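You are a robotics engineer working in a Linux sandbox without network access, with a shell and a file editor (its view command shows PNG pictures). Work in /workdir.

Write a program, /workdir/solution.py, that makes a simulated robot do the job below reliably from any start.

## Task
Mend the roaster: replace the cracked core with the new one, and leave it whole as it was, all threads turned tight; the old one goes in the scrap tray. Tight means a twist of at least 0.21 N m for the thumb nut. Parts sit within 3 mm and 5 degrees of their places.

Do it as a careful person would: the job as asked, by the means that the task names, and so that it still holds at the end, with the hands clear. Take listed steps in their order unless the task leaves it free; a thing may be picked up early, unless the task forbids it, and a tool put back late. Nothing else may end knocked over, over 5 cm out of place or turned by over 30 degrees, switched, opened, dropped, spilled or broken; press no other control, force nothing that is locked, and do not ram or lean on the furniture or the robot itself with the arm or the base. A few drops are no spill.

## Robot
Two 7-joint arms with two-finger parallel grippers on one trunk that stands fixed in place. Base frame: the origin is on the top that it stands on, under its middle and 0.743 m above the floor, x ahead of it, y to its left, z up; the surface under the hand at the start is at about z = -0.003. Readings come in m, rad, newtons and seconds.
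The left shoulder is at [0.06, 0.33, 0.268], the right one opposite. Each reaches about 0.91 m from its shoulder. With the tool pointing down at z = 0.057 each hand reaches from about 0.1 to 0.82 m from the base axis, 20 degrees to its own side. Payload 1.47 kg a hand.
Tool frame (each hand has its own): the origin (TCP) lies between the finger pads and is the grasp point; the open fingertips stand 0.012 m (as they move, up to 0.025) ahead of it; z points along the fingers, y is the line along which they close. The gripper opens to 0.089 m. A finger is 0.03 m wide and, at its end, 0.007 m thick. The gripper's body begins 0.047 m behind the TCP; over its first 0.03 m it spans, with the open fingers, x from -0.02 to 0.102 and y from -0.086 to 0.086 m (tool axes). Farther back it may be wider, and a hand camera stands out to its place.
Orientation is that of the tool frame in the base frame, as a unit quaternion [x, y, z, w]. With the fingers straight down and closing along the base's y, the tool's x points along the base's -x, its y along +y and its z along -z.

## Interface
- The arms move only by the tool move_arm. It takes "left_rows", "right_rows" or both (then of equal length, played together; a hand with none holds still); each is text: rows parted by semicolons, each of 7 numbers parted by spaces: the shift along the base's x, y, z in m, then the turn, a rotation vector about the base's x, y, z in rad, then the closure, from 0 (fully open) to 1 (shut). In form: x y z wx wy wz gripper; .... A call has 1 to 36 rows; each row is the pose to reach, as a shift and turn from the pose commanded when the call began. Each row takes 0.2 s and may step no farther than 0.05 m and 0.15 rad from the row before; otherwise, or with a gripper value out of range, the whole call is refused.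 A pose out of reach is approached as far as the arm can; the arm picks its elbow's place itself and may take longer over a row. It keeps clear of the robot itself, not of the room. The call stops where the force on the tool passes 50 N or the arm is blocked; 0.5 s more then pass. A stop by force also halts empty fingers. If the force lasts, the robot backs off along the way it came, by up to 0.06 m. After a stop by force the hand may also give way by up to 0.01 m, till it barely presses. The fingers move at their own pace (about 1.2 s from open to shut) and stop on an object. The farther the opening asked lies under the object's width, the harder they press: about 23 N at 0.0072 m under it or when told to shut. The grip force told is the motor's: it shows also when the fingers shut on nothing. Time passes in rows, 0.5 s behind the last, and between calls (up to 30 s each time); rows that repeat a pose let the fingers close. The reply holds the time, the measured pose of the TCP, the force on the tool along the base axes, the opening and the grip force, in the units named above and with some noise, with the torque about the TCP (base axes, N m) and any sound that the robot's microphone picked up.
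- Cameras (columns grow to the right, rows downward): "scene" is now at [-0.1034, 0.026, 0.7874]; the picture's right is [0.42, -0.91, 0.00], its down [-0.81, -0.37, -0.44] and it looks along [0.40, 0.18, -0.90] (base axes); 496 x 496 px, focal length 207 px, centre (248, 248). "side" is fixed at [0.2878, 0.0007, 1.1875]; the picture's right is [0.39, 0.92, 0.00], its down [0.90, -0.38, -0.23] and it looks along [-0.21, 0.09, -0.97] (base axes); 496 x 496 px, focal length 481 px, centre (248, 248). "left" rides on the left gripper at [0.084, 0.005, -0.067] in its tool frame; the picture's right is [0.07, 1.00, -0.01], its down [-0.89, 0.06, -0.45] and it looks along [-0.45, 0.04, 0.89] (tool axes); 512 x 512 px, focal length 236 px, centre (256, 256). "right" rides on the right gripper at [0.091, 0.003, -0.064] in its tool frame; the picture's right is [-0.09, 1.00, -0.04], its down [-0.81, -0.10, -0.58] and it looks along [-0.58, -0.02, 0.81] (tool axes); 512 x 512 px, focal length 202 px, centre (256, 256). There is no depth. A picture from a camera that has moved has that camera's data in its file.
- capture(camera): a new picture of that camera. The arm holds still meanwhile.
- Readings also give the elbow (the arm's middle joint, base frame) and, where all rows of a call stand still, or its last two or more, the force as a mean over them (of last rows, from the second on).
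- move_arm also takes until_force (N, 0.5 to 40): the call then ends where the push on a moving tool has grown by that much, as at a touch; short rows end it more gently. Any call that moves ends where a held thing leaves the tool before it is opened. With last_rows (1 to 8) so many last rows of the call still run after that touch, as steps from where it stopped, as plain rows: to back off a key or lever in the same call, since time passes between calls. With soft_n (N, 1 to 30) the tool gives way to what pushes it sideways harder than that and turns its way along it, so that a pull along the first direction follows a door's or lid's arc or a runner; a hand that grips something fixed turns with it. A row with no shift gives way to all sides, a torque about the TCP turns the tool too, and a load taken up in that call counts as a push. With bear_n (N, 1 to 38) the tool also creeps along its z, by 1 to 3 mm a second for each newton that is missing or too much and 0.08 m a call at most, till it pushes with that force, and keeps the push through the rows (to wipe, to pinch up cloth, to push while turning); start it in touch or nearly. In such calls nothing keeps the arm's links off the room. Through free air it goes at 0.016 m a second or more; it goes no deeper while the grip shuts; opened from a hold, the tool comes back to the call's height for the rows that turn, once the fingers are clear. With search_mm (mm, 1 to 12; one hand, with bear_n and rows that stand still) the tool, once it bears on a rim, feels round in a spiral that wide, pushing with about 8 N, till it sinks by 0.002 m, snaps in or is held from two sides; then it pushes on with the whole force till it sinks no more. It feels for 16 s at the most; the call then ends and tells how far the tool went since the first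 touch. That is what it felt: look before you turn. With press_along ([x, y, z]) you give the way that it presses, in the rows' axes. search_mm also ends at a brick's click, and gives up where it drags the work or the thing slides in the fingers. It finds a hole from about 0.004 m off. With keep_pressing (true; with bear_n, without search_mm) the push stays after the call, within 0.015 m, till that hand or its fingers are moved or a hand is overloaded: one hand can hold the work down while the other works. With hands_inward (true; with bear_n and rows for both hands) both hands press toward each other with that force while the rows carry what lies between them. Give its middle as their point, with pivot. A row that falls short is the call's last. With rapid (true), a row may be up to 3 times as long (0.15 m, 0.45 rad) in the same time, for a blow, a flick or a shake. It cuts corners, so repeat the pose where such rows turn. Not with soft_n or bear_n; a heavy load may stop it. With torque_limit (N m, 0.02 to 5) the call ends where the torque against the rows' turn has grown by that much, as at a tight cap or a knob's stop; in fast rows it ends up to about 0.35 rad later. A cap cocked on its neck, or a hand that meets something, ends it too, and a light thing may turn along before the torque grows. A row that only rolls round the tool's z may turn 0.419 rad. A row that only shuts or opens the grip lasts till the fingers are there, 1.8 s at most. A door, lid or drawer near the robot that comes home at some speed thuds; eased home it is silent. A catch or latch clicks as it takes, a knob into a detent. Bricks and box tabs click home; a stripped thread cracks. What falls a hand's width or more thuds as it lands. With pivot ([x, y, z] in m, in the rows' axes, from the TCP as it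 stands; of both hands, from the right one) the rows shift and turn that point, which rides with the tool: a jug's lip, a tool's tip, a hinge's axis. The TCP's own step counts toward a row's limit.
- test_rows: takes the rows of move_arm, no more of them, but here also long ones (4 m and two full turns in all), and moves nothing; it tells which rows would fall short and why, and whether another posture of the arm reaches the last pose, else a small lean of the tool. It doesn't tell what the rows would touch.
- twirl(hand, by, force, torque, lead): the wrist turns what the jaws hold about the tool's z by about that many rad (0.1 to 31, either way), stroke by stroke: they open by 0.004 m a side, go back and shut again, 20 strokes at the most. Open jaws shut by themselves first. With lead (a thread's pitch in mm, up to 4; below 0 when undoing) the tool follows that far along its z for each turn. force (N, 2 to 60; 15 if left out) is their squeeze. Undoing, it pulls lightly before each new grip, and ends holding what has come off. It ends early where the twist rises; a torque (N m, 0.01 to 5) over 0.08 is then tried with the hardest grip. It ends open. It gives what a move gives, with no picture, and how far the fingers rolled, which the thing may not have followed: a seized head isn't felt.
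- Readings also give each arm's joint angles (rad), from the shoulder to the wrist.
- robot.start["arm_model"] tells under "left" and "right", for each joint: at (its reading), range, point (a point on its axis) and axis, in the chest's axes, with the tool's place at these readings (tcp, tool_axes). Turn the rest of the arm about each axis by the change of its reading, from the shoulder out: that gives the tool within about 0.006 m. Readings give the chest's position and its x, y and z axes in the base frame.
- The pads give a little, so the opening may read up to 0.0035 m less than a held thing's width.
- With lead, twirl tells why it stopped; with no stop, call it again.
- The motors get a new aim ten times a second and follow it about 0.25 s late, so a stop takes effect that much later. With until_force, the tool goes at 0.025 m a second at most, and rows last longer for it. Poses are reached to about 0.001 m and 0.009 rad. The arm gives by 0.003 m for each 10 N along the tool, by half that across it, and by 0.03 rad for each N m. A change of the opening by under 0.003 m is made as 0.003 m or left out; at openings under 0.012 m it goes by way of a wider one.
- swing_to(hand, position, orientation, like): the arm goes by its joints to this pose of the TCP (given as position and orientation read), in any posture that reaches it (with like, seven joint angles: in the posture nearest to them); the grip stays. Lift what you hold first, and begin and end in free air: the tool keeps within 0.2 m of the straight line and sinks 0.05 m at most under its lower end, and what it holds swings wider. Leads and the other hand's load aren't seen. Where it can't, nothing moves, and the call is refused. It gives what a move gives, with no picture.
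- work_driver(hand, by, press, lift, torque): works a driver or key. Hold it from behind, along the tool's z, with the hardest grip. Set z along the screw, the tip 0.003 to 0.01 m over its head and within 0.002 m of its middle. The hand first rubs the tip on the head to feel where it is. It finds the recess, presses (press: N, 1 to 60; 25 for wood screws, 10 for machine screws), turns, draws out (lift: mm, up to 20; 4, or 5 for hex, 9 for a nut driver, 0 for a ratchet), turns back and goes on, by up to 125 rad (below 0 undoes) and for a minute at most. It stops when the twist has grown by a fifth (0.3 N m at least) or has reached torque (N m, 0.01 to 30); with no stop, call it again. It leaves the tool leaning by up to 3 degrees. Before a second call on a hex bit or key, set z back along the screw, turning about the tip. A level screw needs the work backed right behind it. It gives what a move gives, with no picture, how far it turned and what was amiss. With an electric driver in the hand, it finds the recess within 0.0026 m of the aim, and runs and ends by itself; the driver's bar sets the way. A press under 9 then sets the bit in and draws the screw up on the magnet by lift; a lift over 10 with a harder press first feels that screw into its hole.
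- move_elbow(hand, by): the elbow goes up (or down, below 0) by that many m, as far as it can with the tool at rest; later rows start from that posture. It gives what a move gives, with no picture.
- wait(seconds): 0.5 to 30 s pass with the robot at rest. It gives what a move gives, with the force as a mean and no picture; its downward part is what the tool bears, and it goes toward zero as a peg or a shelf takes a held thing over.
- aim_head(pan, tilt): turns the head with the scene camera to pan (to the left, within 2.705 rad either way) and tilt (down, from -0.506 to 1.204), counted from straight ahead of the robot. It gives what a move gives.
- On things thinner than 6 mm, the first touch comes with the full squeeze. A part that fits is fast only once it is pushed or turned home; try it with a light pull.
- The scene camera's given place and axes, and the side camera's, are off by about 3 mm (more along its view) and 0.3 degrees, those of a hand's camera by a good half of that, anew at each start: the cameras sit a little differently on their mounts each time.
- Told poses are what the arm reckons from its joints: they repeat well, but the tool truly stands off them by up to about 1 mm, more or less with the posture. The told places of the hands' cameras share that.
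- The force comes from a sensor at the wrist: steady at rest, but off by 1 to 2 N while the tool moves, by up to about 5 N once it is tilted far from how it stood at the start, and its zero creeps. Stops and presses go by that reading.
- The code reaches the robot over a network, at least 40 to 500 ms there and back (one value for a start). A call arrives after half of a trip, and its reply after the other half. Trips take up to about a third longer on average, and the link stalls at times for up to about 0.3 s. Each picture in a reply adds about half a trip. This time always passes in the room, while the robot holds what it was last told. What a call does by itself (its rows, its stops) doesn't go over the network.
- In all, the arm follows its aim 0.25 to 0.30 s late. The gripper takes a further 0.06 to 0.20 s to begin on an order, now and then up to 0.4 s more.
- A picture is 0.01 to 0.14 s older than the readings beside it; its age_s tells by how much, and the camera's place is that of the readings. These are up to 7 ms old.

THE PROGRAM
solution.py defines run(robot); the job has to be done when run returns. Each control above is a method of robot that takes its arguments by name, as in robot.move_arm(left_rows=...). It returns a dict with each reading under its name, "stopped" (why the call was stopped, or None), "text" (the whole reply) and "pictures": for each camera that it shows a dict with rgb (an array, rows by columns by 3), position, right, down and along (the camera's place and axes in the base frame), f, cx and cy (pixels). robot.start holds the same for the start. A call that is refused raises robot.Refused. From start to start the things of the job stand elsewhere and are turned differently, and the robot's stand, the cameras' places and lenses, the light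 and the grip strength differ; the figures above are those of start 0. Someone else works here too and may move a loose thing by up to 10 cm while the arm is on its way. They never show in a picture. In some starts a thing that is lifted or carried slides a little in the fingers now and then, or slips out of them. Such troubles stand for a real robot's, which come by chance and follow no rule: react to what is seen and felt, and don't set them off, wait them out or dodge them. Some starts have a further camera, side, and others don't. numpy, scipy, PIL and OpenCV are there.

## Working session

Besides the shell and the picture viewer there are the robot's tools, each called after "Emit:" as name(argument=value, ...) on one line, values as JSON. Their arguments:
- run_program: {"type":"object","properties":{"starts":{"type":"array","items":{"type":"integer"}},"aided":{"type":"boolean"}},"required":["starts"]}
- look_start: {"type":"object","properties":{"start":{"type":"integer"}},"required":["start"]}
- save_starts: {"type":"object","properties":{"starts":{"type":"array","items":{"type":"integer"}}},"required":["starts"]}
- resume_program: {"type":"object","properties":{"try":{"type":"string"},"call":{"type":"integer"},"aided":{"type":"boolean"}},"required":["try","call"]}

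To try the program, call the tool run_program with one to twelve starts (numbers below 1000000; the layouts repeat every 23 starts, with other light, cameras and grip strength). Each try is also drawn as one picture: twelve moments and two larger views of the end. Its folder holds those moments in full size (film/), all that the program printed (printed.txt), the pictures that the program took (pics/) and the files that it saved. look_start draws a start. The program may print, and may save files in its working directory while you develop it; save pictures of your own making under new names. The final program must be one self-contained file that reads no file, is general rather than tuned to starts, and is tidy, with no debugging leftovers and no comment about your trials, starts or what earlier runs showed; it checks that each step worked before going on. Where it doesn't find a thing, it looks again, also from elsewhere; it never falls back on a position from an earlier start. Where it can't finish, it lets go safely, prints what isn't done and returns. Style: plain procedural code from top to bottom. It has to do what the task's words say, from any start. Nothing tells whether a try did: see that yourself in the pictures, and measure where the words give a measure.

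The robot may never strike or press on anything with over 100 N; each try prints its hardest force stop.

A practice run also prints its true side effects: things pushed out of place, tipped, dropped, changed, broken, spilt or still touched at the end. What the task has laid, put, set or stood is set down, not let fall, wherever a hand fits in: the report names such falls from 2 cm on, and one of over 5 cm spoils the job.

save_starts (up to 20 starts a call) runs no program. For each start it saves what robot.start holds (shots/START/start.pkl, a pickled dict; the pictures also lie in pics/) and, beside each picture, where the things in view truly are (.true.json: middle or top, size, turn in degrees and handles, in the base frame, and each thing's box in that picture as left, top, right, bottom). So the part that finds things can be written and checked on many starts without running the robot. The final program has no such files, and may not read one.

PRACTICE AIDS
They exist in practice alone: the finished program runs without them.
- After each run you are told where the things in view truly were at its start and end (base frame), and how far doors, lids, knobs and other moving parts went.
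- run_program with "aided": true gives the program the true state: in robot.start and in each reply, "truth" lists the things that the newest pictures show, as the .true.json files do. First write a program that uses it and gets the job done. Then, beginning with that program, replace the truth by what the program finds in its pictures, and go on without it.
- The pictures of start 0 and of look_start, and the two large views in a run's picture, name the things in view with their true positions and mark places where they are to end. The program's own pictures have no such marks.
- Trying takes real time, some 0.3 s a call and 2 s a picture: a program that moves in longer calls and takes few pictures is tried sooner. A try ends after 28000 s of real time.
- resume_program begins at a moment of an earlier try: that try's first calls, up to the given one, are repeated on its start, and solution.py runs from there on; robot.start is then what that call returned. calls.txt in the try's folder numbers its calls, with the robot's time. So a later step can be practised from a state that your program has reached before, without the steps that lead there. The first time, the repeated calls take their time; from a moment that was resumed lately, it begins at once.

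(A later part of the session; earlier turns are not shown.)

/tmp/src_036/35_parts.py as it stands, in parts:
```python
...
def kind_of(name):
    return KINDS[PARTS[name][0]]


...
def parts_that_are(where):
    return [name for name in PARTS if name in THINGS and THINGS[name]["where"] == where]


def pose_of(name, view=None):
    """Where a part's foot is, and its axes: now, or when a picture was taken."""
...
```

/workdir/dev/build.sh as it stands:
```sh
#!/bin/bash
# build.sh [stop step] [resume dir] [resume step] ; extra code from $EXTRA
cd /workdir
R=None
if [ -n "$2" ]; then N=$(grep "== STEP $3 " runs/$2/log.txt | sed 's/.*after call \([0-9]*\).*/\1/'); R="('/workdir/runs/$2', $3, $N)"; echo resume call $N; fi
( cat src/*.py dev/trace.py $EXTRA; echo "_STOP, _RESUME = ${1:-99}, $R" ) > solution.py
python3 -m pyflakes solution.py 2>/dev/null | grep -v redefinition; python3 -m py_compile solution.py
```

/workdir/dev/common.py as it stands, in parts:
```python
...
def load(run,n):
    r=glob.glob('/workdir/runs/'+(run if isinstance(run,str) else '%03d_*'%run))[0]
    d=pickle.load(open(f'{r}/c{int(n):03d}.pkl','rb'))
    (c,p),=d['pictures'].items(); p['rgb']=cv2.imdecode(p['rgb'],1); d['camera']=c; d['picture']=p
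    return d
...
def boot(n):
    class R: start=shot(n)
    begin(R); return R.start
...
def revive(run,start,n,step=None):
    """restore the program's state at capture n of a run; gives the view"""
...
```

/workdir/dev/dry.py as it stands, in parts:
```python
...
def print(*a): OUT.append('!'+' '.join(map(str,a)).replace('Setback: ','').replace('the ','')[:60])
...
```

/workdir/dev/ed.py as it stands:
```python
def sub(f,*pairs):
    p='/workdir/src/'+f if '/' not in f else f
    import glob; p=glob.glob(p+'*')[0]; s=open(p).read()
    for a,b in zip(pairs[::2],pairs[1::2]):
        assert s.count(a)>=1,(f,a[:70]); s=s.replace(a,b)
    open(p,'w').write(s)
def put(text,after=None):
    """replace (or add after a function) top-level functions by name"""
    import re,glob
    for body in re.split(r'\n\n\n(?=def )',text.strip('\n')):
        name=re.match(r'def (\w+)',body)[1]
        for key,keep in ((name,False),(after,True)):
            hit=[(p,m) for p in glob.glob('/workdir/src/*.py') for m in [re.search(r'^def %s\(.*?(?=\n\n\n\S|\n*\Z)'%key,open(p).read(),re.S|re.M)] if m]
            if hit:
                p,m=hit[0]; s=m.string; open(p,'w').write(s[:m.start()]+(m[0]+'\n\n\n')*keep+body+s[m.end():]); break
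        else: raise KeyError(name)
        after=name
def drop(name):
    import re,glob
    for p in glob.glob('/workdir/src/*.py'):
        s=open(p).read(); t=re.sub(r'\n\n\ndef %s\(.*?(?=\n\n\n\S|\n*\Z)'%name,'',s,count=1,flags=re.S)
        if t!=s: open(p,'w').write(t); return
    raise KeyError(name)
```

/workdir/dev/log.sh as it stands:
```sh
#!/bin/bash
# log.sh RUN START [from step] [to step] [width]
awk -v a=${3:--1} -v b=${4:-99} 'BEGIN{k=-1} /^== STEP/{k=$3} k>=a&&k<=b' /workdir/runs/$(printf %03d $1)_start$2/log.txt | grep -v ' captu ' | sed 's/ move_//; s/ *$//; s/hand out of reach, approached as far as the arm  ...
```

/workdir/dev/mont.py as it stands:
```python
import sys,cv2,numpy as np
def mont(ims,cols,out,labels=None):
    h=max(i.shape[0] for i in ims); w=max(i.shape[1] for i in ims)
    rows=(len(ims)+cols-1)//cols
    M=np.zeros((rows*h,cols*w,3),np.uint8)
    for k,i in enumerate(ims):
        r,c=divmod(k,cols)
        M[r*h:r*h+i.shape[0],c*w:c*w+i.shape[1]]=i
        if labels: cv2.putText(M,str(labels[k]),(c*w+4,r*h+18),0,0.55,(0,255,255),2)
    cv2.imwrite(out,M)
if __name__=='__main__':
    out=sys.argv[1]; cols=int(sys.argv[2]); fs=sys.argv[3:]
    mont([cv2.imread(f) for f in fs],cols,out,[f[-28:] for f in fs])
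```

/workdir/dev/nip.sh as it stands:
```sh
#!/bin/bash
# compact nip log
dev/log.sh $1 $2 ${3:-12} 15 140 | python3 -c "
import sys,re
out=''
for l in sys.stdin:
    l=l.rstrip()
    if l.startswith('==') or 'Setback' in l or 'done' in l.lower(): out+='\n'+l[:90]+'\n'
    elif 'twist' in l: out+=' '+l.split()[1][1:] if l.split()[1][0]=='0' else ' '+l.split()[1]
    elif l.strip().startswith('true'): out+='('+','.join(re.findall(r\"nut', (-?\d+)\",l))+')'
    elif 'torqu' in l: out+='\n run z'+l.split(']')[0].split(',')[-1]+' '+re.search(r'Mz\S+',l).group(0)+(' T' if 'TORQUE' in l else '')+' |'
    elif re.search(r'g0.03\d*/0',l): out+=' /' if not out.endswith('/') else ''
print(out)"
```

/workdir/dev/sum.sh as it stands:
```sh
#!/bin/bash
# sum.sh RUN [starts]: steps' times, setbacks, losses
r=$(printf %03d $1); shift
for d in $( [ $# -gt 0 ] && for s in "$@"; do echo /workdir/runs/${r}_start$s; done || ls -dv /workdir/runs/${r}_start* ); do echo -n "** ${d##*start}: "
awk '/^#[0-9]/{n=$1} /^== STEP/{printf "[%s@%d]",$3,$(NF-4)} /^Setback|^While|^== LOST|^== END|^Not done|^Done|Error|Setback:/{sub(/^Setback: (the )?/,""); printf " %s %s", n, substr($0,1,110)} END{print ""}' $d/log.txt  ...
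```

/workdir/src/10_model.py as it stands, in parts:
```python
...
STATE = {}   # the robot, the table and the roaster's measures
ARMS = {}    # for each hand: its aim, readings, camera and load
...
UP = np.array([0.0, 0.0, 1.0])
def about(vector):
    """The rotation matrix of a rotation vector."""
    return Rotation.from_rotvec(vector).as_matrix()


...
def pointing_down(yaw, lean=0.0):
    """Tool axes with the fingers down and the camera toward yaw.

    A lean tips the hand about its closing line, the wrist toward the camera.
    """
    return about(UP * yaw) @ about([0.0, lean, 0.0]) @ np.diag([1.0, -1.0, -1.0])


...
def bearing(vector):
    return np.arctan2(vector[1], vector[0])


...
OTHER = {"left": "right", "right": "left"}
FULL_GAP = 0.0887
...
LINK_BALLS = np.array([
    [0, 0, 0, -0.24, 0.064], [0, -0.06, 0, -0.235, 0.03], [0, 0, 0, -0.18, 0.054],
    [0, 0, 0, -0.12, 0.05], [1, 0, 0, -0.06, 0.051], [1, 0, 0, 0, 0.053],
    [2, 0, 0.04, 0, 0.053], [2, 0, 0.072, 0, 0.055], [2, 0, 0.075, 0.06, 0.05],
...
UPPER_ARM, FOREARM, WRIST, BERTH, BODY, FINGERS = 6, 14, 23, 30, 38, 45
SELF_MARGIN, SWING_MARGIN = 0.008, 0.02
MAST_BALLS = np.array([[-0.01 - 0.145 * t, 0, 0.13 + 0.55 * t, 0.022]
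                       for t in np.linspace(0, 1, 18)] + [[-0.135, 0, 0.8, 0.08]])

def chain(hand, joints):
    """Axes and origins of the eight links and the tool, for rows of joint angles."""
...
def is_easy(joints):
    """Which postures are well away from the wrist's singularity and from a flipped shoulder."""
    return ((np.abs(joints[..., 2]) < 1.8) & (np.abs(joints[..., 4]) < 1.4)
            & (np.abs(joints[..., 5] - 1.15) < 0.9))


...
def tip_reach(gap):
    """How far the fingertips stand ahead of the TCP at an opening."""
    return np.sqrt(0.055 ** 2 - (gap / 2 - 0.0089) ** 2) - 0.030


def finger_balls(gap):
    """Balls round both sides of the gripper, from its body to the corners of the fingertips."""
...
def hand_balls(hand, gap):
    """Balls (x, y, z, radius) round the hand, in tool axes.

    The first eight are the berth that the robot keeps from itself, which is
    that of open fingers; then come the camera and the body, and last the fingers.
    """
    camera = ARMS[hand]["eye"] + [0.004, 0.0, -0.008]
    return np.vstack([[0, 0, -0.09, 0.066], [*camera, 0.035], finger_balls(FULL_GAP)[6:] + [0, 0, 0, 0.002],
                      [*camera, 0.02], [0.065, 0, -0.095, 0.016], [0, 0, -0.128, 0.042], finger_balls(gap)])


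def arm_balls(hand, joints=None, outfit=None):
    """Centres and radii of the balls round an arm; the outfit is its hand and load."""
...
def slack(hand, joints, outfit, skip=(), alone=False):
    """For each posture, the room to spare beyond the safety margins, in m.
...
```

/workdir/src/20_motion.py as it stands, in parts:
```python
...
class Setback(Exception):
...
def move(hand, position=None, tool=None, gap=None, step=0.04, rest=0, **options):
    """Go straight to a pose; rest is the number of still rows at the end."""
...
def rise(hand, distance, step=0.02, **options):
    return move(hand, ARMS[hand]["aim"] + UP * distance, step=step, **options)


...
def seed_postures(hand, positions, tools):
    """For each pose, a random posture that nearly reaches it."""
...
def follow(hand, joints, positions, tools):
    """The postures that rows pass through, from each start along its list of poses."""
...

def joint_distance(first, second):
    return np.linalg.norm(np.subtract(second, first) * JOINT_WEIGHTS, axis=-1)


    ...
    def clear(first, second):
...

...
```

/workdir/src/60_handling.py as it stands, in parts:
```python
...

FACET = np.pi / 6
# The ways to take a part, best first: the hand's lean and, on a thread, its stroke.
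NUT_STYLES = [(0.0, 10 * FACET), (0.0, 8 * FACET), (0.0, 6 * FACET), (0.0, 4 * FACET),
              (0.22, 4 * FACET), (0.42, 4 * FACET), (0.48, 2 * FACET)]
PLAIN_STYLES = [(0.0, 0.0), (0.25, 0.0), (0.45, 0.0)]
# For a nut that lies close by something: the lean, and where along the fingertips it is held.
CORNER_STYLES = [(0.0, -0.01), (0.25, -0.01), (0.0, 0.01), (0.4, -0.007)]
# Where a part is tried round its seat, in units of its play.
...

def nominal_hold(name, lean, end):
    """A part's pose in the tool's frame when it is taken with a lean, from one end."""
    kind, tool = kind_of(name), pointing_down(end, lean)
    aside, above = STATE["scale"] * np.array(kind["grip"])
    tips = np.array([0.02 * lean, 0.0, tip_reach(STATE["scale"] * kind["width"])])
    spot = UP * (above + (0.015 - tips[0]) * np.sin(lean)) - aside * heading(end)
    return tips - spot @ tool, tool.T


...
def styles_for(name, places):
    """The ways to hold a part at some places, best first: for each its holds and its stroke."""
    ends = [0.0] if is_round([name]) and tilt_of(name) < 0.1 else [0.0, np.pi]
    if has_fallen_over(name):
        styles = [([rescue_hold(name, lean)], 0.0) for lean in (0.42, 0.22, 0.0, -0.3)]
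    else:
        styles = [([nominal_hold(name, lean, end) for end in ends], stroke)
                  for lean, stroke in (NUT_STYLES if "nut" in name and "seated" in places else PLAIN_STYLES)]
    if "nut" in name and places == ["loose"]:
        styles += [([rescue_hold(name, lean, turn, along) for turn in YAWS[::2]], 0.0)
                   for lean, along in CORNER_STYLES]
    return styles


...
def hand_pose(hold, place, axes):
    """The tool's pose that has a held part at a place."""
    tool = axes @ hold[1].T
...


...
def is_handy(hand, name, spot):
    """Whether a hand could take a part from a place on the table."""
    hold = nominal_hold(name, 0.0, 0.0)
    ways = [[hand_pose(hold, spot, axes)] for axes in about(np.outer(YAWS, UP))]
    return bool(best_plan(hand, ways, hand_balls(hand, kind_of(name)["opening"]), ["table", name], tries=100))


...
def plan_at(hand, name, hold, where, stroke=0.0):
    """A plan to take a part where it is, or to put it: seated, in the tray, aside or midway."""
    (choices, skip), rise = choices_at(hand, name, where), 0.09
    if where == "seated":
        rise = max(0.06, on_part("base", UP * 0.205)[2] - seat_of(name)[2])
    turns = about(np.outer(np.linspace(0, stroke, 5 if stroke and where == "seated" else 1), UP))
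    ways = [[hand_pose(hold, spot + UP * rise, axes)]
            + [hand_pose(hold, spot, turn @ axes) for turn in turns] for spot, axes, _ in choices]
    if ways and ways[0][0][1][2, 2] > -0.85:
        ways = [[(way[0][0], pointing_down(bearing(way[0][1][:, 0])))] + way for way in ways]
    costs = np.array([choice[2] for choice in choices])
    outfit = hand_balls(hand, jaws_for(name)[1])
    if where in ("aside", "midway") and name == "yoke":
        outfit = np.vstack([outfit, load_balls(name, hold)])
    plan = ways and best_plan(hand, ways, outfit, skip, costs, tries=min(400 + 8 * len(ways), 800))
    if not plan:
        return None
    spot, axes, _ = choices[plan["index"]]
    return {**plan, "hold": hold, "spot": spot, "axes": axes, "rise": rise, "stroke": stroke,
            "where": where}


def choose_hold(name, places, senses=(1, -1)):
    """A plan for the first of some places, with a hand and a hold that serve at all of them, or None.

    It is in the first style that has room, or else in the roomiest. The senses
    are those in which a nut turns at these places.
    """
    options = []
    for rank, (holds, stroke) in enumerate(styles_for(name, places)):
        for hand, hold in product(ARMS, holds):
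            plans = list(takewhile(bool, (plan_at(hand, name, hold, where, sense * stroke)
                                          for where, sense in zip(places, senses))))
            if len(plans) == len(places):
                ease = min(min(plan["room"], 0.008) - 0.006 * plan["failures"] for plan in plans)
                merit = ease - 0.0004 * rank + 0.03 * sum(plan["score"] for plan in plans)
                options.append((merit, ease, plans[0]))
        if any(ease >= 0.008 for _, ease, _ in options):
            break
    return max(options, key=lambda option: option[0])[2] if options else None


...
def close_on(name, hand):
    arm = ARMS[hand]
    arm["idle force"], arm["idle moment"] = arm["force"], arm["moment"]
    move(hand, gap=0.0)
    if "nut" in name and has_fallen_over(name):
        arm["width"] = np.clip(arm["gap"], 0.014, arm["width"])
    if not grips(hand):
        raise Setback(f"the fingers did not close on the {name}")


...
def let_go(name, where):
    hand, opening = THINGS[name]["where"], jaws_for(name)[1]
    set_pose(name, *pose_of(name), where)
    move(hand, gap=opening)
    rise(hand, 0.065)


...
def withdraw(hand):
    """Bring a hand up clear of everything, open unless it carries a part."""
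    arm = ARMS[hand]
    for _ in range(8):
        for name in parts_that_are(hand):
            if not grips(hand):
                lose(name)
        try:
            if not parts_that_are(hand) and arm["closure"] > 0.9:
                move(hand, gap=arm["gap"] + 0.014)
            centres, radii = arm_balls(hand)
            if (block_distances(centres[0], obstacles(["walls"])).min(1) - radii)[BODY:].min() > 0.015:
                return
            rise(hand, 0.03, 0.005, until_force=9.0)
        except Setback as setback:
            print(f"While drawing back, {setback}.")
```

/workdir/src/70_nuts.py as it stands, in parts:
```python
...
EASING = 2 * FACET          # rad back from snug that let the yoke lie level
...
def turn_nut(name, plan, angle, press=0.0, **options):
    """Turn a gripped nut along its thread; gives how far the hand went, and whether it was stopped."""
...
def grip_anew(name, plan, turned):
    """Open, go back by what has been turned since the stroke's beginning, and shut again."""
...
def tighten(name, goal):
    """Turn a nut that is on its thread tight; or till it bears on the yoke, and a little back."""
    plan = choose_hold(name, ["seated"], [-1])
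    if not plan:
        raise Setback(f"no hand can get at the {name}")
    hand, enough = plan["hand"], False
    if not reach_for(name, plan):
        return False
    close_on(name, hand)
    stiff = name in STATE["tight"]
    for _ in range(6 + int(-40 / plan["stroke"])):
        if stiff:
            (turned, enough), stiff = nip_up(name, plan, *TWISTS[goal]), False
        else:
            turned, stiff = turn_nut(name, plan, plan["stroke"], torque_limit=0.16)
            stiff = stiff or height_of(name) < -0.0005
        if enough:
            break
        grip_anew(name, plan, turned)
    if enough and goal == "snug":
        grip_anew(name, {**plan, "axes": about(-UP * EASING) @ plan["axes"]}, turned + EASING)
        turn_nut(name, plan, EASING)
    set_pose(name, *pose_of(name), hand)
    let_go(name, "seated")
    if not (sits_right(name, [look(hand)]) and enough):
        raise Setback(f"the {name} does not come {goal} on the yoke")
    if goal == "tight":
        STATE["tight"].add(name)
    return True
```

```bash
cd /workdir && cat > /tmp/a.py <<'EOF'
exec(open('/workdir/dev/common.py').read())
from collections import defaultdict
G=defaultdict(list); n=0
for s in (26,45):
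  boot(s)
  for hit,q,ql,p,t,F in pickle.load(open(f'/workdir/runs/040_start{s}/guard.pkl','rb')):
    ARMS['right']['joints']=q; ARMS['left']['joints']=ql
    c,r=arm_balls('right'); o,ro=arm_balls('left'); g=(cdist(c[0],o[0])-r[:,None]-ro)[:BODY]; i,j=np.unravel_index(g.argmin(),g.shape)
    G[(bool(hit),int(i),int(j))].append(g.min()*1000); n+=1
print(n)
for k in sorted(G): print(k,len(G[k]),np.percentile(G[k],[0,25,50,75,100]).round(0))
EOF
python3 /tmp/a.py; grep -c "^x " runs/040*/log.txt; grep -h "would meet" runs/040*/log.txt | sed 's/.*would meet \([^;]*\).*/\1/' | sort | uniq -c
```

```text
627
(False, 24, 32) 3 [-1.  0.  2.  2.  3.]
(False, 24, 43) 1 [18. 18. 18. 18. 18.]
(False, 25, 30) 3 [ 9. 13. 17. 23. 29.]
(False, 25, 36) 1 [34. 34. 34. 34. 34.]
(False, 30, 4) 5 [16. 17. 22. 23. 25.]
(False, 30, 5) 118 [-1. 15. 23. 33. 77.]
(False, 30, 6) 5 [ 7.  8.  9. 12. 53.]
(False, 30, 7) 5 [ 1.  2.  4. 53. 62.]
(False, 30, 8) 1 [42. 42. 42. 42. 42.]
(False, 30, 11) 3 [17. 23. 30. 30. 31.]
(False, 31, 5) 2 [27. 29. 30. 32. 34.]
(False, 32, 4) 1 [16. 16. 16. 16. 16.]
(False, 32, 7) 2 [2. 3. 4. 5. 6.]
(False, 33, 4) 2 [19. 19. 19. 19. 20.]
(False, 36, 3) 12 [13. 15. 23. 38. 52.]
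(False, 36, 4) 25 [13. 21. 30. 33. 86.]
(False, 36, 5) 16 [16. 32. 36. 39. 59.]
(False, 36, 6) 1 [26. 26. 26. 26. 26.]
(False, 36, 7) 2 [13. 15. 18. 20. 22.]
(False, 37, 2) 1 [51. 51. 51. 51. 51.]
(False, 37, 3) 9 [19. 27. 33. 51. 79.]
(False, 37, 4) 12 [13. 22. 28. 30. 45.]
(False, 37, 5) 11 [19. 29. 35. 39. 56.]
(True, 30, 4) 9 [ 2.  8. 10. 13. 17.]
(True, 30, 5) 122 [-3.  7. 12. 16. 52.]
(True, 30, 6) 4 [-5. -3.  1.  5. 11.]
(True, 30, 7) 7 [-4. -3.  1.  5. 11.]
(True, 30, 11) 15 [-1. 11. 12. 14. 22.]
(True, 31, 5) 2 [-5. -5. -4. -4. -4.]
(True, 31, 6) 2 [-5. -4. -3. -1. -0.]
(True, 31, 7) 1 [-9. -9. -9. -9. -9.]
(True, 32, 4) 10 [ 9. 16. 18. 23. 25.]
(True, 32, 5) 9 [19. 21. 21. 28. 29.]
(True, 32, 7) 9 [-0.  2.  5.  6.  8.]
(True, 33, 4) 3 [27. 28. 28. 28. 28.]
(True, 33, 5) 17 [12. 15. 17. 25. 25.]
(True, 36, 3) 20 [13. 16. 19. 23. 24.]
(True, 36, 4) 26 [13. 15. 18. 19. 22.]
(True, 36, 5) 21 [12. 21. 23. 23. 25.]
(True, 36, 6) 1 [10. 10. 10. 10. 10.]
(True, 37, 3) 18 [14. 16. 18. 19. 23.]
(True, 37, 4) 37 [ 8. 11. 16. 18. 20.]
(True, 37, 5) 53 [17. 21. 24. 26. 46.]
runs/040_start26/log.txt:1
runs/040_start45/log.txt:1
    338 the other arm
     45 the robot's body
```

```bash
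cd /workdir && cat > dev/t_guard.py <<'EOF'
exec(open('/workdir/dev/common.py').read())
from scipy.optimize import least_squares
D=[]
for s in (26,45):
    L=open(f'/workdir/runs/040_start{s}/log.txt').read().split('\n'); why=[('other' in L[i-1])+2*('body' in L[i-1]) for i,l in enumerate(L) if l.startswith('SAMPLE')]
    D+=[(w,)+d[1:] for w,d in zip(why,pickle.load(open(f'/workdir/runs/040_start{s}/guard.pkl','rb')))]
boot(26)
W=np.array([d[0] for d in D]); Q=np.array([d[1] for d in D]); QL=np.array([d[2] for d in D])
AX,OR=chain('right',Q); AL,OL=chain('left',QL)
EOF
cat > /tmp/a.py <<'EOF'
exec(open('/workdir/dev/t_guard.py').read())
o,ro=arm_balls('left',QL); o,ro=o[:,:17],ro[:17]
def model(p,full=False):
    H=p[:4*NH].reshape(-1,4); H=np.vstack([H,H*[1,-1,1,1]]); c=OR[:,8,None]+np.einsum('nij,kj->nki',AX[:,8],H[:,:3])
    E=p[4*NH:4*NH+4*NE].reshape(-1,4); e=OL[:,1,None]+np.einsum('nij,kj->nki',AL[:,1],E[:,:3]*[1,-1,1])
    oo=np.concatenate([o,e],1); rr=np.r_[ro+p[-17:],E[:,3]]
    g=np.linalg.norm(c[:,:,None]-oo[:,None],axis=3)-H[:,3,None]-rr
    return g if full else g.min((1,2))
best=None; R=np.random.default_rng(0)
for it in range(12):
    H0=np.array([[0,.02,-.09,.06],[0,.05,0,.03],[0,.06,-.04,.035],[.09,0,-.075,.035],[0,.0,-.13,.055]]); E0=np.array([[0,0,-.09,.05],[0,0.01,-.03,.05]]); NH,NE=len(H0),len(E0)
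    p0=np.r_[H0.ravel(),E0.ravel(),np.zeros(17)]
    def res(p):
        g=model(p); return np.r_[np.where(W==1,g-.001,np.minimum(g,0)),.03*(p-p0)[:4*NH],.2*(p-p0)[4*NH:]]
    r=least_squares(res,p0+R.normal(size=len(p0))*.006*(np.arange(len(p0))<4*NH),loss='soft_l1',f_scale=.002)
    if best is None or r.cost<best.cost: best=r
p=best.x; print(p[:4*NH+4*NE].reshape(-1,4).round(3)); print((p[-17:]*1000).round(0)); g=model(p)*1000
print(np.percentile(g[W==1],[0,5,25,50,75,95,99,100]).round(1),np.percentile(g[W!=1],[0,1,5]).round(1))
from collections import Counter
G=model(p,True); print(sorted(Counter((int(k//G.shape[2]%NH),int(k%G.shape[2])) for k in G.reshape(len(G),-1).argmin(1)[W==1]).items()))
c,r=arm_balls('right',Q[W==2]); g=np.linalg.norm(c[:,:,None]-MAST_BALLS[:,:3],axis=3)-r[:,None]-MAST_BALLS[:,3]
print([(int(k//g.shape[2]),int(k%g.shape[2]),int(v*1000)) for k,v in zip(g.reshape(len(g),-1).argmin(1),g.min((1,2)))])
EOF
python3 /tmp/a.py
```

```text
[[ 0.003  0.067 -0.072  0.028]
 [-0.002  0.047  0.017  0.023]
 [-0.003  0.057 -0.051  0.029]
 [ 0.103  0.    -0.088  0.026]
 [-0.061 -0.017 -0.082  0.007]
 [ 0.009 -0.002 -0.086  0.046]
 [-0.002  0.011 -0.031  0.049]]
[-0. -0.  0.  0. -8. 11. -1. -7. -0.  0.  0. 11.  0.  0.  0.  0.  0.]
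[-9.4 -3.1  0.   1.1  2.4  4.3  6.2  6.7] [-7.  -3.1 -0.8]
[((0, 5), 34), ((1, 3), 4), ((1, 4), 3), ((1, 5), 85), ((1, 6), 3), ((1, 17), 100), ((1, 18), 2), ((2, 5), 12), ((2, 7), 2), ((3, 5), 2), ((4, 5), 76), ((4, 6), 3), ((4, 11), 12)]
[(26, 6, 55), (26, 6, 54), (26, 6, 56), (43, 2, 138), (43, 2, 136), (43, 2, 137), (9, 6, 192), (31, 1, 77), (26, 5, 168), (26, 5, 164), (22, 8, 149), (22, 8, 148), (22, 8, 151), (26, 6, 101), (26, 6, 117), (26, 8, 52), (26, 6, 53), (26, 6, 57), (26, 6, 45), (26, 6, 42), (26, 6, 41), (26, 6, 47), (43, 2, 138), (43, 2, 136), (43, 2, 136), (26, 6, 63), (31, 1, 78), (21, 10, 119), (21, 10, 121), (26, 5, 163), (26, 5, 166), (26, 7, 45), (26, 7, 45), (26, 7, 50), (22, 10, 30), (22, 10, 30), (22, 10, 30), (9, 7, 191), (9, 7, 189), (32, 1, 189), (26, 6, 62), (26, 6, 57), (26, 6, 53), (26, 6, 50)]
```

```bash
cd /workdir && cat > /tmp/a.py <<'EOF'
exec(open('/workdir/dev/t_guard.py').read())
o,ro=arm_balls('left',QL); o,ro=o[:,:17].copy(),ro[:17]
cam=ARMS['right']['eye']; print(cam)
def model(p,full=False):
    S=np.c_[np.zeros(3),p[:9].reshape(3,3)]; H=np.vstack([[p[9],0,p[10],p[11]],[*(cam+[.004,0,-.008]),p[12]],S,S*[1,-1,1,1]]); c=OR[:,8,None]+np.einsum('nij,kj->nki',AX[:,8],H[:,:3])
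    oo=o.copy(); oo[:,3:6,2]+=p[13:16]
    g=np.linalg.norm(c[:,:,None]-oo[:,None],axis=3)-H[:,3,None]-ro-p[-17:]
    return g if full else g.min((1,2))
best=None; R=np.random.default_rng(0)
for it in range(8):
    p0=np.r_[.047,.017,.023,.057,-.04,.029,.067,-.072,.028,0,-.09,.066,.035,np.zeros(20)]
    def res(p):
        g=model(p); return np.r_[np.where(W>0,g-.001,np.minimum(g,0)),.03*(p-p0)[:16],.3*(p-p0)[16:]]
    r=least_squares(res,p0+R.normal(size=len(p0))*.004*(np.arange(len(p0))<16),loss='soft_l1',f_scale=.002)
    if best is None or r.cost<best.cost: best=r
p=best.x; print(p[:9].reshape(-1,3).round(3),p[9:16].round(3)); print((p[-17:]*1000).round(0)); g=model(p)*1000
print(np.percentile(g[W>0],[0,5,25,50,75,95,99,100]).round(1),np.percentile(g[W==0],[0,1,5]).round(1))
from collections import defaultdict
G=model(p,True); C=defaultdict(list)
for k,v in zip(G.reshape(len(G),-1).argmin(1)[W>0],g[W>0]): i=k//G.shape[2]; C[(int(i-3*(i>4)),int(k%G.shape[2]))].append(v)
for k in sorted(C): print(k,len(C[k]),np.percentile(C[k],[0,10,50,90,100]).round(0))
EOF
python3 /tmp/a.py
```

```text
[ 0.0917  0.003  -0.0692]
[[ 0.047  0.017  0.028]
 [ 0.055 -0.054  0.036]
 [ 0.07  -0.071  0.03 ]] [-0.037 -0.102  0.042  0.023  0.011 -0.032 -0.002]
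[ 0.  0.  7.  0. -1.  7. -3. -9.  0.  0.  0. -1.  0.  0.  0.  0.  0.]
[-9.7 -4.1 -0.8  1.3  3.   4.8  7.   7.8] [-8.9 -5.2 -1.3]
(0, 5) 68 [-10.  -3.   1.   4.   6.]
(0, 6) 3 [2. 3. 4. 5. 5.]
(0, 11) 11 [-4. -4.  1.  3.  4.]
(1, 5) 2 [0. 1. 1. 1. 2.]
(2, 2) 8 [-5. -1.  1.  5.  7.]
(2, 3) 57 [-3. -2.  1.  5.  8.]
(2, 4) 96 [-5. -4.  2.  4.  5.]
(2, 5) 86 [-9. -2.  2.  4.  6.]
(2, 6) 3 [-3. -2. -1. -1. -1.]
(3, 5) 15 [-2. -0.  1.  3.  3.]
(3, 7) 2 [1. 1. 1. 1. 1.]
(4, 5) 31 [-6. -3.  1.  4.  5.]
```

```bash
cd /workdir && cat > /tmp/e.py <<'EOF'
exec(open('/workdir/dev/ed.py').read())
sub('10','''[0, 0, 0, -0.18, 0.054],
    [0, 0, 0, -0.12, 0.05], [1, 0, 0, -0.06, 0.051], [1, 0, 0, 0, 0.053],''','''[0, 0, 0, -0.18, 0.06],
    [0, 0, 0, -0.11, 0.05], [1, 0, 0, -0.085, 0.05], [1, 0, 0, -0.002, 0.06],''',
'''    return np.vstack([[0, 0, -0.09, 0.066], [*camera, 0.035], finger_balls(FULL_GAP)[6:] + [0, 0, 0, 0.002],
                      [*camera, 0.02], [0.065, 0, -0.095, 0.016], [0, 0, -0.128, 0.042], finger_balls(gap)])''',
'''    side = np.array([[0, 0.047, 0.017, 0.025], [0, 0.055, -0.054, 0.032], [0, 0.07, -0.071, 0.027]])
    return np.vstack([[-0.016, 0, -0.1, 0.06], [*camera, 0.028], side, side * [1, -1, 1, 1],
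                      [*camera, 0.02], [0.065, 0, -0.095, 0.016], [0, 0, -0.128, 0.042], finger_balls(gap)])''')
EOF
python3 /tmp/e.py; cat > /tmp/a.py <<'EOF'
exec(open('/workdir/dev/t_guard.py').read())
g=[]
for q,ql in zip(Q,QL):
    c,r=arm_balls('right',q); o,ro=arm_balls('left',ql); g.append((cdist(c[0],o[0])-r[:,None]-ro).min()*1000)
g=np.array(g); print(np.percentile(g[W>0],[0,5,25,50,75,95,99,100]).round(1),np.percentile(g[W==0],[0,1,5]).round(1))
SELF_MARGIN=-0.012
bp=best_plan; best_plan=lambda h,ways,*a,**k:bp(h,[[(w[1][0]+UP*RISE,w[0][1])]+w[1:] for w in ways],*a,**{**k,'ample':.06})
for c,n,h in (((38,24),'first nut','right'),((37,40),'second nut','left'),((38,44),'second nut','left'),((37,36),'second nut','right'),((37,28),'second nut','left')):
    revive(*c,0,0); print(c,n,pose_of(n)[0])
    for RISE in (.06,.033):
        o=[]
        for lean,st in [(0,4),(0,2),(0,1),(.22,4),(.22,2),(.22,1),(.42,4),(.42,2),(.42,1),(.48,2),(.48,1),(.6,1)]:
            p=plan_at(h,n,nominal_hold(n,lean,0),'seated',st*FACET)
            o.append(f'{lean}/{st}:'+(f"{p['room']*1000-20:.0f}" if p else '-'))
        print('  ',RISE,*o)
EOF
python3 /tmp/a.py
```

```text
[-9.  -5.9  0.2  3.   5.   7.6 10.  10.4] [-6.1 -5.1 -1.2]
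(38, 24) first nut [0.0352 0.2385 0.1543]
   0.06 0/4:- 0/2:- 0/1:- 0.22/4:- 0.22/2:- 0.22/1:- 0.42/4:- 0.42/2:-8 0.42/1:-5 0.48/2:-8 0.48/1:-5 0.6/1:-12
   0.033 0/4:- 0/2:- 0/1:- 0.22/4:- 0.22/2:- 0.22/1:- 0.42/4:- 0.42/2:-6 0.42/1:-5 0.48/2:-6 0.48/1:-5 0.6/1:-12
(37, 40) second nut [ 0.0956 -0.2258  0.1552]
   0.06 0/4:- 0/2:- 0/1:- 0.22/4:- 0.22/2:-17 0.22/1:-9 0.42/4:- 0.42/2:-8 0.42/1:5 0.48/2:-9 0.48/1:-0 0.6/1:-7
   0.033 0/4:- 0/2:- 0/1:- 0.22/4:- 0.22/2:-11 0.22/1:-9 0.42/4:- 0.42/2:-8 0.42/1:6 0.48/2:-5 0.48/1:0 0.6/1:-5
(38, 44) second nut [ 0.0913 -0.2254  0.1607]
   0.06 0/4:- 0/2:- 0/1:- 0.22/4:- 0.22/2:-10 0.22/1:-9 0.42/4:- 0.42/2:-8 0.42/1:3 0.48/2:-8 0.48/1:1 0.6/1:-4
   0.033 0/4:- 0/2:- 0/1:- 0.22/4:- 0.22/2:-12 0.22/1:-9 0.42/4:- 0.42/2:-3 0.42/1:4 0.48/2:-8 0.48/1:3 0.6/1:-4
(37, 36) second nut [ 0.1564 -0.2384  0.1761]
   0.06 0/4:-16 0/2:-5 0/1:-5 0.22/4:-2 0.22/2:7 0.22/1:8 0.42/4:-9 0.42/2:1 0.42/1:3 0.48/2:0 0.48/1:1 0.6/1:-3
   0.033 0/4:-16 0/2:-5 0/1:-5 0.22/4:-2 0.22/2:7 0.22/1:8 0.42/4:-9 0.42/2:3 0.42/1:3 0.48/2:1 0.48/1:1 0.6/1:-3
(37, 28) second nut [ 0.1139 -0.0698  0.1583]
   0.06 0/4:13 0/2:19 0/1:20 0.22/4:10 0.22/2:21 0.22/1:23 0.42/4:7 0.42/2:24 0.42/1:23 0.48/2:24 0.48/1:24 0.6/1:22
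   0.033 0/4:13 0/2:19 0/1:20 0.22/4:10 0.22/2:23 0.22/1:23 0.42/4:7 0.42/2:24 0.42/1:24 0.48/2:24 0.48/1:23 0.6/1:24
```

```bash
cd /workdir && cat > /tmp/a.py <<'EOF'
exec(open('/workdir/dev/common.py').read())
def hold(name,lean,along):
    kind, tool = kind_of(name), pointing_down(0, lean); above=STATE['scale']*kind['grip'][1]
    tips=np.array([along,0,tip_reach(STATE['scale']*kind['width'])]); return tips-UP*(above+(.015-along)*np.sin(lean))@tool,tool.T
ST=[(l,a) for l in (0,.15,.22,.3,.36,.42,.48) for a in (.009,0,-.004,-.007) if (.015-a)*np.sin(l)<.0072]
print('      ',*[f'{l:.2f}/{a*1000:2.0f}'[1:] for l,a in ST])
for c,n,h in (((38,24),'first nut','right'),((37,40),'second nut','left'),((38,44),'second nut','left'),((37,36),'second nut','left')):
    revive(*c,0,0); print(c,n); p=pose_of(n)[0]; away=bearing(p-ARMS[OTHER[h]]['shoulder']); o,ro=arm_balls(OTHER[h]); B=hand_balls(h,.038)[:8]
    for RISE,st in ((.06,4),(.06,2),(.033,2),(.06,1),(.033,1)):
        out=[]
        for l,a in ST:
            def gap(y,z):
                P,T=hand_pose(hold(n,l,a),p+UP*z,about(UP*y)); return (cdist(P+B[:,:3]@T.T,o[0,:6])-B[:,3:]-ro[:6]).min()
            out.append(max(min([gap(y,z) for z in np.linspace(0,RISE,6)]+[gap(y+t*FACET,0) for t in np.linspace(0,st,5)]) for y in away+np.linspace(-1.3,.3,25)))
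        print(f'{RISE:.2f}/{st}',*[f'{g*1000-8:6.0f}' for g in out])
EOF
python3 /tmp/a.py
```

```text
       .00/ 9 .00/ 0 .00/-4 .00/-7 .15/ 9 .15/ 0 .15/-4 .15/-7 .22/ 9 .22/ 0 .22/-4 .22/-7 .30/ 9 .30/ 0 .30/-4 .30/-7 .36/ 9 .36/ 0 .36/-4 .42/ 9 .42/ 0 .48/ 9 .48/ 0
(38, 24) first nut
0.06/4    -56    -48    -44    -41    -42    -34    -30    -28    -37    -29    -25    -23    -31    -23    -20    -17    -28    -21    -19    -27    -21    -27    -21
0.06/2    -56    -47    -44    -41    -37    -29    -26    -23    -29    -21    -18    -15    -20    -13     -9     -7    -14     -6     -3     -7      0     -7      1
0.03/2    -56    -47    -44    -41    -37    -29    -26    -23    -29    -21    -18    -15    -20    -13     -9     -7    -14     -6     -3     -7      0     -5      2
0.06/1    -53    -45    -42    -39    -37    -29    -25    -22    -28    -20    -16    -14    -19    -11     -7     -4    -12     -4     -0     -5      3      2     10
0.03/1    -53    -45    -42    -39    -37    -29    -25    -22    -28    -20    -16    -14    -19    -11     -7     -4    -12     -4     -0     -5      3      2     10
(37, 40) second nut
0.06/4    -42    -34    -30    -28    -29    -21    -17    -15    -24    -16    -13    -10    -18    -11     -7     -5    -15     -9     -6    -14     -9    -14     -9
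0.06/2    -41    -32    -28    -25    -22    -13    -10     -8    -13     -6     -2      0     -5      3      6      9      2      9     13      5     13      6     13
0.03/2    -41    -32    -28    -25    -22    -13    -10     -8    -13     -6     -2      0     -5      3      6      9      2      9     13      8     16      8     16
0.06/1    -38    -30    -27    -24    -22    -13     -9     -7    -13     -5     -1      2     -3      5      8     11      4     12     15     11     19     18     25
0.03/1    -38    -30    -27    -24    -22    -13     -9     -7    -13     -5     -1      2     -3      5      8     11      4     12     15     11     19     18     25
(38, 44) second nut
0.06/4    -44    -36    -32    -29    -31    -23    -19    -16    -25    -17    -14    -11    -19    -12     -9     -7    -17    -11     -8    -16    -11    -16    -11
0.06/2    -41    -32    -28    -25    -22    -13    -10     -7    -13     -6     -2      0     -5      3      6      9      2      9     13      3     11      4     11
0.03/2    -41    -32    -28    -25    -22    -13    -10     -7    -13     -6     -2      0     -5      3      6      9      2      9     13      6     14      7     15
0.06/1    -38    -30    -27    -24    -21    -13     -9     -7    -13     -5     -1      2     -3      5      8     11      4     12     15     11     18     16     24
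0.03/1    -38    -30    -27    -24    -21    -13     -9     -7    -13     -5     -1      2     -3      5      8     11      4     12     15     11     18     17     25
(37, 36) second nut
0.06/4    -22    -15    -12     -9    -11     -3      0      3     -5      2      5      8     -1      5      8     10      0      7     10      2      8      4     10
0.06/2    -14     -5     -1      2      5     13     17     19     14     21     24     27     21     29     32     34     23     31     35     24     32     24     32
0.03/2    -14     -5     -1      2      5     13     17     19     14     21     24     27     22     29     33     35     26     34     38     27     34     27     35
0.06/1    -12     -4     -1      2      5     14     17     20     14     22     26     28     23     31     35     37     30     38     41     36     44     37     44
0.03/1    -12     -4     -1      2      5     14     17     20     14     22     26     28     23     31     35     37     30     38     41     37     45     39     47
```

```bash
cd /workdir && cat > /tmp/e.py <<'EOF'
exec(open('/workdir/dev/ed.py').read())
sub('60','''# The ways to take a part, best first: the hand's lean and, on a thread, its stroke.
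NUT_STYLES = [(0.0, 10 * FACET), (0.0, 8 * FACET), (0.0, 6 * FACET), (0.0, 4 * FACET),
              (0.22, 4 * FACET), (0.42, 4 * FACET), (0.48, 2 * FACET)]
PLAIN_STYLES = [(0.0, 0.0), (0.25, 0.0), (0.45, 0.0)]
# For a nut that lies close by something: the lean, and where along the fingertips it is held.
''','''# The ways to take a part, best first: the hand's lean, where along the fingertips
# the part is held and, on a thread, the stroke in facets.
NUT_STYLES = [(0.0, 0.0, 10), (0.0, 0.0, 8), (0.0, 0.0, 6), (0.0, 0.0, 4), (0.22, 0.003, 4),
              (0.32, -0.001, 4), (0.3, 0.003, 2), (0.42, 0.001, 2), (0.48, 0.0, 1)]
PLAIN_STYLES = [(0.0, 0.0, 0), (0.25, 0.005, 0), (0.45, 0.009, 0), (0.45, 0.0, 0)]
# The same for a nut that lies close by something.
''',
'def nominal_hold(name, lean, end):','def nominal_hold(name, lean=0.0, along=0.0, end=0.0):',
'''np.array([0.02 * lean, 0.0, tip''','''np.array([along, 0.0, tip''',
'(0.015 - tips[0]) * np.sin(lean))','(0.013 - along) * np.sin(lean))',
'''        styles = [([nominal_hold(name, lean, end) for end in ends], stroke)
                  for lean, stroke in (NUT_STYLES if "nut" in name and "seated" in places else PLAIN_STYLES)]
''','''        usual = NUT_STYLES if "nut" in name and "seated" in places else PLAIN_STYLES
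        styles = [([nominal_hold(name, lean, along, end) for end in ends], facets * FACET)
                  for lean, along, facets in usual]
''','nominal_hold(name, 0.0, 0.0)','nominal_hold(name)',
'min(plan["room"], 0.008) - 0.006 *','min(plan["room"], ROOM_ENOUGH) - 0.005 *','ease >= 0.008','ease >= ROOM_ENOUGH',
'FACET = np.pi / 6\n','FACET = np.pi / 6\nROOM_ENOUGH = 0.006\n',
'''    arm = ARMS[hand]
    for _ in range(8):
        for name in parts_that_are(hand):
''','''    arm, turn = ARMS[hand], 0.0
    for attempt in range(8):
        for name in parts_that_are(hand):
''','''            rise(hand, 0.03, 0.005, until_force=9.0)
        except Setback as setback:
            print(f"While drawing back, {setback}.")''','''            if turn:
                move(hand, tool=about(UP * turn) @ arm["aimed tool"], torque_limit=0.2)
            rise(hand, 0.03, 0.005, until_force=9.0)
            turn = 0.0
        except Setback as setback:
            print(f"While drawing back, {setback}.")
            turn = 0.2 * (-1) ** attempt * ("short" in str(setback))''')
sub('70','''        grip_anew(name, {**plan, "axes": about(-UP * EASING) @ plan["axes"]}, turned + EASING)
        turn_nut(name, plan, EASING)
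''','''        ease_back(name, plan, turned)
''')
put('''def ease_back(name, plan, turned):
    """Undo a snug nut a little, so that the yoke lies level again."""
    stroke = min(EASING, -plan["stroke"])
    plan = {**plan, "axes": about(-UP * stroke) @ plan["axes"]}
    turned += stroke
    for _ in range(round(EASING / stroke)):
        grip_anew(name, plan, turned)
        turned = turn_nut(name, plan, stroke)[0]''','nip_up')
EOF
python3 /tmp/e.py; dev/build.sh; time timeout 575 python3 dev/dry.py -s 2 | cut -c1-420
```

```text
0 ok 26s [0] l.sea10/0.22 l.asi25/0.22 [10] l.loo25/0.22 l.sea10/0.22 [13] [15]
24 ok 33s [0] r.sea10/0.48 !right arm finds no clear route to first nut. r.asi25/0.48 [5] l.sea25/0.25 l.tra25/0.25 [6] l.loo9/0.45 l.sea18/0.45 [10] r.loo25/0.48 r.sea9/0.48 [13] [15]
25 ok 21s 
26 ok 18s 
4 ok 29s [6] r.loo6/0.25 r.sea25/0.25
28 ok 40s [0] r.sea11/0.32 r.asi25/0.32 [10] r.loo25/0.32 r.sea13/0.32 [11] !left arm finds no clear route to second nut. [12] [13] r.sea13/0.32 [14] !left arm finds no clear route to second nut. [15] r.sea13/0.32
29 ok 19s 
30 ok 25s 
8 ok 25s 
33 ok 19s 
9 ok 28s [0] l.sea7 [6] r.loo24/0.25 r.sea25/0.25
34 ok 18s [5] r.tra5
35 ok 18s 
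37 ok 19s 
36 ok 28s [1] r.sea6/0.32 r.asi25/0.32 [11] r.loo25/0.30 r.sea20/0.30 [12] [14]
39 ok 19s 
38 ok 30s 
41 ok 21s 
40 ok 29s [1] l.sea21/0.48 l.asi25/0.48 [5] r.sea7 [6] r.loo25/0.25 !right arm finds no clear route to new core. r.sea25/0.25 [11] l.loo25/0.42 l.sea1/0.42 [12] l.sea9/0.42 [14] l.sea7/0.42
43 ok 26s [6] l.loo19/0.25 l.sea25/0.25
42 ok 28s 
45 ok 19s 
44 ok 25s [1] l.sea17/0.48 l.asi25/0.48 [6] r.loo10/0.25 r.sea25/0.25 [11] l.loo25/0.42 l.sea4/0.42 [12] l.sea10/0.42 [14]
real	4m43.844s
user	8m55.970s
sys	0m16.596s
```

```bash
cd /workdir && cat > /tmp/e.py <<'EOF'
exec(open('/workdir/dev/ed.py').read())
put('''def try_postures(hand, seeds, ways, outfit, skip):
    """For each posture and its way, the postures that it leads through and the least room on them."""
    positions, tools = (np.array([[pose[k] for pose in way] for way in ways]) for k in (0, 1))
    sweeps, reached = follow(hand, seeds, positions, tools)
    room = np.where(reached & is_easy(sweeps[:, 0]), AMPLE_ROOM, -1.0)
    for k in range(sweeps.shape[1]):
        hopeful = np.flatnonzero(room > -0.01)
        if len(hopeful):
            room[hopeful] = np.minimum(room[hopeful], slack(hand, sweeps[hopeful, k], outfit, skip, alone=True))
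    return sweeps, room


def best_plan(hand, ways, outfit, skip=(), costs=0.0, tries=400):
    """The best of several ways (lists of poses), with a posture that keeps it clear.

    Gives None where none is clear.
    """
    index = np.resize(np.arange(len(ways)), tries)
    seeds = seed_postures(hand, *map(np.array, zip(*(ways[i][0] for i in index))))
    seeds[:len(ways)] = ARMS[hand]["joints"]
    sweeps, room = try_postures(hand, seeds, [ways[i] for i in index], outfit, skip)
    if -0.01 < room.max() < 0.012:
        leaders = np.resize(np.argsort(-room)[:min(20, np.sum(room > -0.01))], 200)
        index, seeds = index[leaders], sweeps[leaders, 0]
        seeds[20:] += STATE["dice"].normal(size=(180, 7)) * 0.3
        sweeps, room = try_postures(hand, seeds, [ways[i] for i in index], outfit, skip)
    journey = joint_distance(ARMS[hand]["joints"], sweeps[:, 0])
    writhing = np.abs(np.diff(sweeps[:, :, :6], axis=1)).max(2, initial=0.0).sum(1)
    twisting = (sweeps[:, 0, [2, 4]] ** 2).sum(1) + 2 * (np.abs(sweeps[:, 0, 1]) < 0.07)
    failures = (joint_distance(np.reshape(ARMS[hand]["dead ends"], (-1, 1, 7)), sweeps[:, 0]) < 0.8).sum(0)
    score = (room - 0.003 * journey - 0.002 * writhing - 0.001 * twisting - 0.02 * failures
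             - np.maximum(ROOM_ENOUGH - room, 0.0) * 2 - np.broadcast_to(costs, len(ways))[index])
    best = np.where(room > 0, score, -np.inf).argmax()
    if room[best] <= 0:
        return None
    return {"hand": hand, "index": index[best], "way": ways[index[best]], "sweep": sweeps[best],
            "room": room[best], "score": score[best], "failures": failures[best],
            "outfit": outfit, "skip": skip}''','joint_distance')
sub('60','ROOM_ENOUGH = 0.006\n','',
'''    turns = about(np.outer(np.linspace(0, stroke, 5 if stroke and where == "seated" else 1), UP))
    ways = [[hand_pose(hold, spot + UP * rise, axes)]
            + [hand_pose(hold, spot, turn @ axes) for turn in turns] for spot, axes, _ in choices]
''','''    stages = [(rise, 0.0), (0.0, 0.0)]
    if stroke and where == "seated":
        stages += [(0.0, stroke * share) for share in (0.25, 0.5, 0.75, 1.0)] + [(rise, stroke)]
    ways = [[hand_pose(hold, spot + UP * height, about(UP * turn) @ axes) for height, turn in stages]
            for spot, axes, _ in choices]
''','rise = max(0.06, on_part','rise = max(0.05, on_part',
'''    rise(hand, 0.065)''','''    rise(hand, 0.05 if "nut" in name and where == "seated" else 0.065)''')
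sub('10','SELF_MARGIN, SWING_MARGIN = 0.008, 0.02\n','SELF_MARGIN, SWING_MARGIN = 0.008, 0.02\nROOM_ENOUGH, AMPLE_ROOM = 0.006, 0.025  # beyond the margins\n')
EOF
python3 /tmp/e.py; dev/build.sh; for s in 3 4; do timeout 280 python3 dev/dry.py -s $s 1 17 21 5 4 13 | cut -c1-420; done
```

```text
40 ok 29s [1] l.sea23/0.48 l.asi25/0.48 [5] r.sea7 [6] r.loo25/0.25 r.sea25/0.25 [11] l.loo25/0.42 l.sea1/0.42 [12] l.sea13/0.42 [14]
24 ok 39s [0] r.sea9/0.48 r.asi25/0.48 [5] l.sea25/0.25 l.tra24/0.25 [6] l.loo9/0.45 l.sea18/0.45 [10] r.loo25/0.48 r.sea9/0.48 [13] [15]
44 ok 36s [1] l.sea20/0.48 l.asi25/0.48 [6] r.loo11/0.25 r.sea25/0.25 [11] l.loo25/0.42 l.mid25/0.42 l.sea2/0.42 [12] l.sea8/0.42 [14] l.sea20/0.48
28 ok 33s [0] r.sea11/0.32 r.asi25/0.32 [10] r.loo25/0.32 r.sea11/0.32 [13] [15]
4 ok 25s [6] r.loo6/0.25 r.sea25/0.25
36 ok 37s [1] r.sea7/0.32 r.asi25/0.32 [11] r.loo25/0.32 r.sea7/0.32 [12] [14]
40 ok 32s [1] l.sea23/0.48 l.asi24/0.48 [5] r.sea7 [6] r.loo25/0.25 r.sea25/0.25 [11] l.loo25/0.42 l.sea7/0.42 [12] l.sea13/0.42 [14]
24 ok 43s [0] r.sea9/0.48 !right arm finds no clear route to first nut. r.asi25/0.48 [5] l.sea22/0.25 l.tra25/0.25 [6] l.loo9/0.45 l.sea18/0.45 [10] r.loo25/0.48 r.sea10/0.48 [13] r.sea9/0.48 [15]
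44 ok 32s [1] l.sea20/0.48 l.asi25/0.48 [6] r.loo11/0.25 r.sea25/0.25 [11] l.loo25/0.42 l.sea8/0.42 [12] l.sea10/0.42 [14] l.sea8/0.42
28 ok 32s [0] r.sea11/0.32 r.asi25/0.32 [10] r.loo25/0.32 r.sea11/0.32 [13] [15]
4 ok 27s [6] r.loo6/0.25 r.sea25/0.25
36 ok 33s [1] r.sea7/0.32 r.asi25/0.32 [11] r.loo25/0.32 r.sea7/0.32 [12] [14]
```

Emit:
run_program(starts=[40], aided=true)

```text
start 40: the program ran to its end; ended at 991 s after 715 calls; force stops 0; side effects: none; picture: runs/041_start40/film.png
truly, at the start (base frame, m): roaster base middle [0.108, -0.156, 0.079], turned -106.0 degrees; new core middle [0.152, 0.2, 0.051], turned -59.0 degrees; roaster jacket middle [0.114, -0.158, 0.098], turned -106.0 degrees; clamp yoke middle [0.114, -0.158, 0.151], turned -106.0 degrees; roaster lid middle [0.114, -0.158, 0.185], turned -106.0 degrees; thumb nut middle [0.133, -0.091, 0.163], turned -106.0 degrees; thumb nut middle [0.095, -0.225, 0.163], turned -106.0 degrees; scrap tray top [0.038, -0.561, -0.004], turned -85.0 degrees; leaflet middle [0.363, -0.212, 0.12], turned -107.0 degrees; wire basket middle [0.46, 0.145, 0.048], turned -83.0 degrees
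truly, at the end (base frame, m): roaster base middle [0.108, -0.157, 0.079], turned -105.0 degrees; new core middle [0.112, -0.158, 0.08], turned 32.0 degrees; roaster jacket middle [0.112, -0.159, 0.098], turned -172.0 degrees; clamp yoke middle [0.113, -0.158, 0.151], turned -105.0 degrees; roaster lid middle [0.245, -0.428, 0.01], turned 70.0 degrees; thumb nut middle [0.07, 0.115, 0.0], turned -16.0 degrees; thumb nut middle [0.305, 0.146, 0.0], turned -177.0 degrees; cracked core middle [0.038, -0.56, 0.055], turned 96.0 degrees; scrap tray top [0.038, -0.561, -0.004], turned -85.0 degrees; scrap tray middle [0.038, -0.561, 0.007], turned -85.0 degrees
```

```bash
cd /workdir && cat > dev/s.sh <<'EOF'
#!/bin/bash
W=${W:-900} /workdir/dev/sum.sh "$@" | sed 's/\(\[[0-9]*@[0-9]*\]\)\+\(\[[0-9]*@[0-9]*\]\)/\2/g; s/#[0-9]* [a-z]* arm was stopped[^#]*held thing left[^#]*//g; s/: the roaster is mended. #[0-9]* == END//'
EOF
chmod +x dev/s.sh; dev/s.sh 41; dev/nip.sh 41 40 | cut -c1-300 | head
```

```text
** 40: [6@829] #622 right arm finds no clear route to the new core.[9@966] #709 == LOST lid [0.226,-0.525,-0.008] [([0.239, -0.456, 0.01], 0)] #713 no hand can get at the lid. #713 no hand can get at the lid. #713 no hand can get at the lid. #713 no hand can get at the lid. #713 no hand can get at the lid. #713 no hand can get at the lid. #713 no hand can get at the lid. #713 no hand can get at the lid. #714 Not done: fit the lid; fit the first nut; fit the second nut; run the second nut home; tighten the first nut;  #714 == END t 990.6
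```

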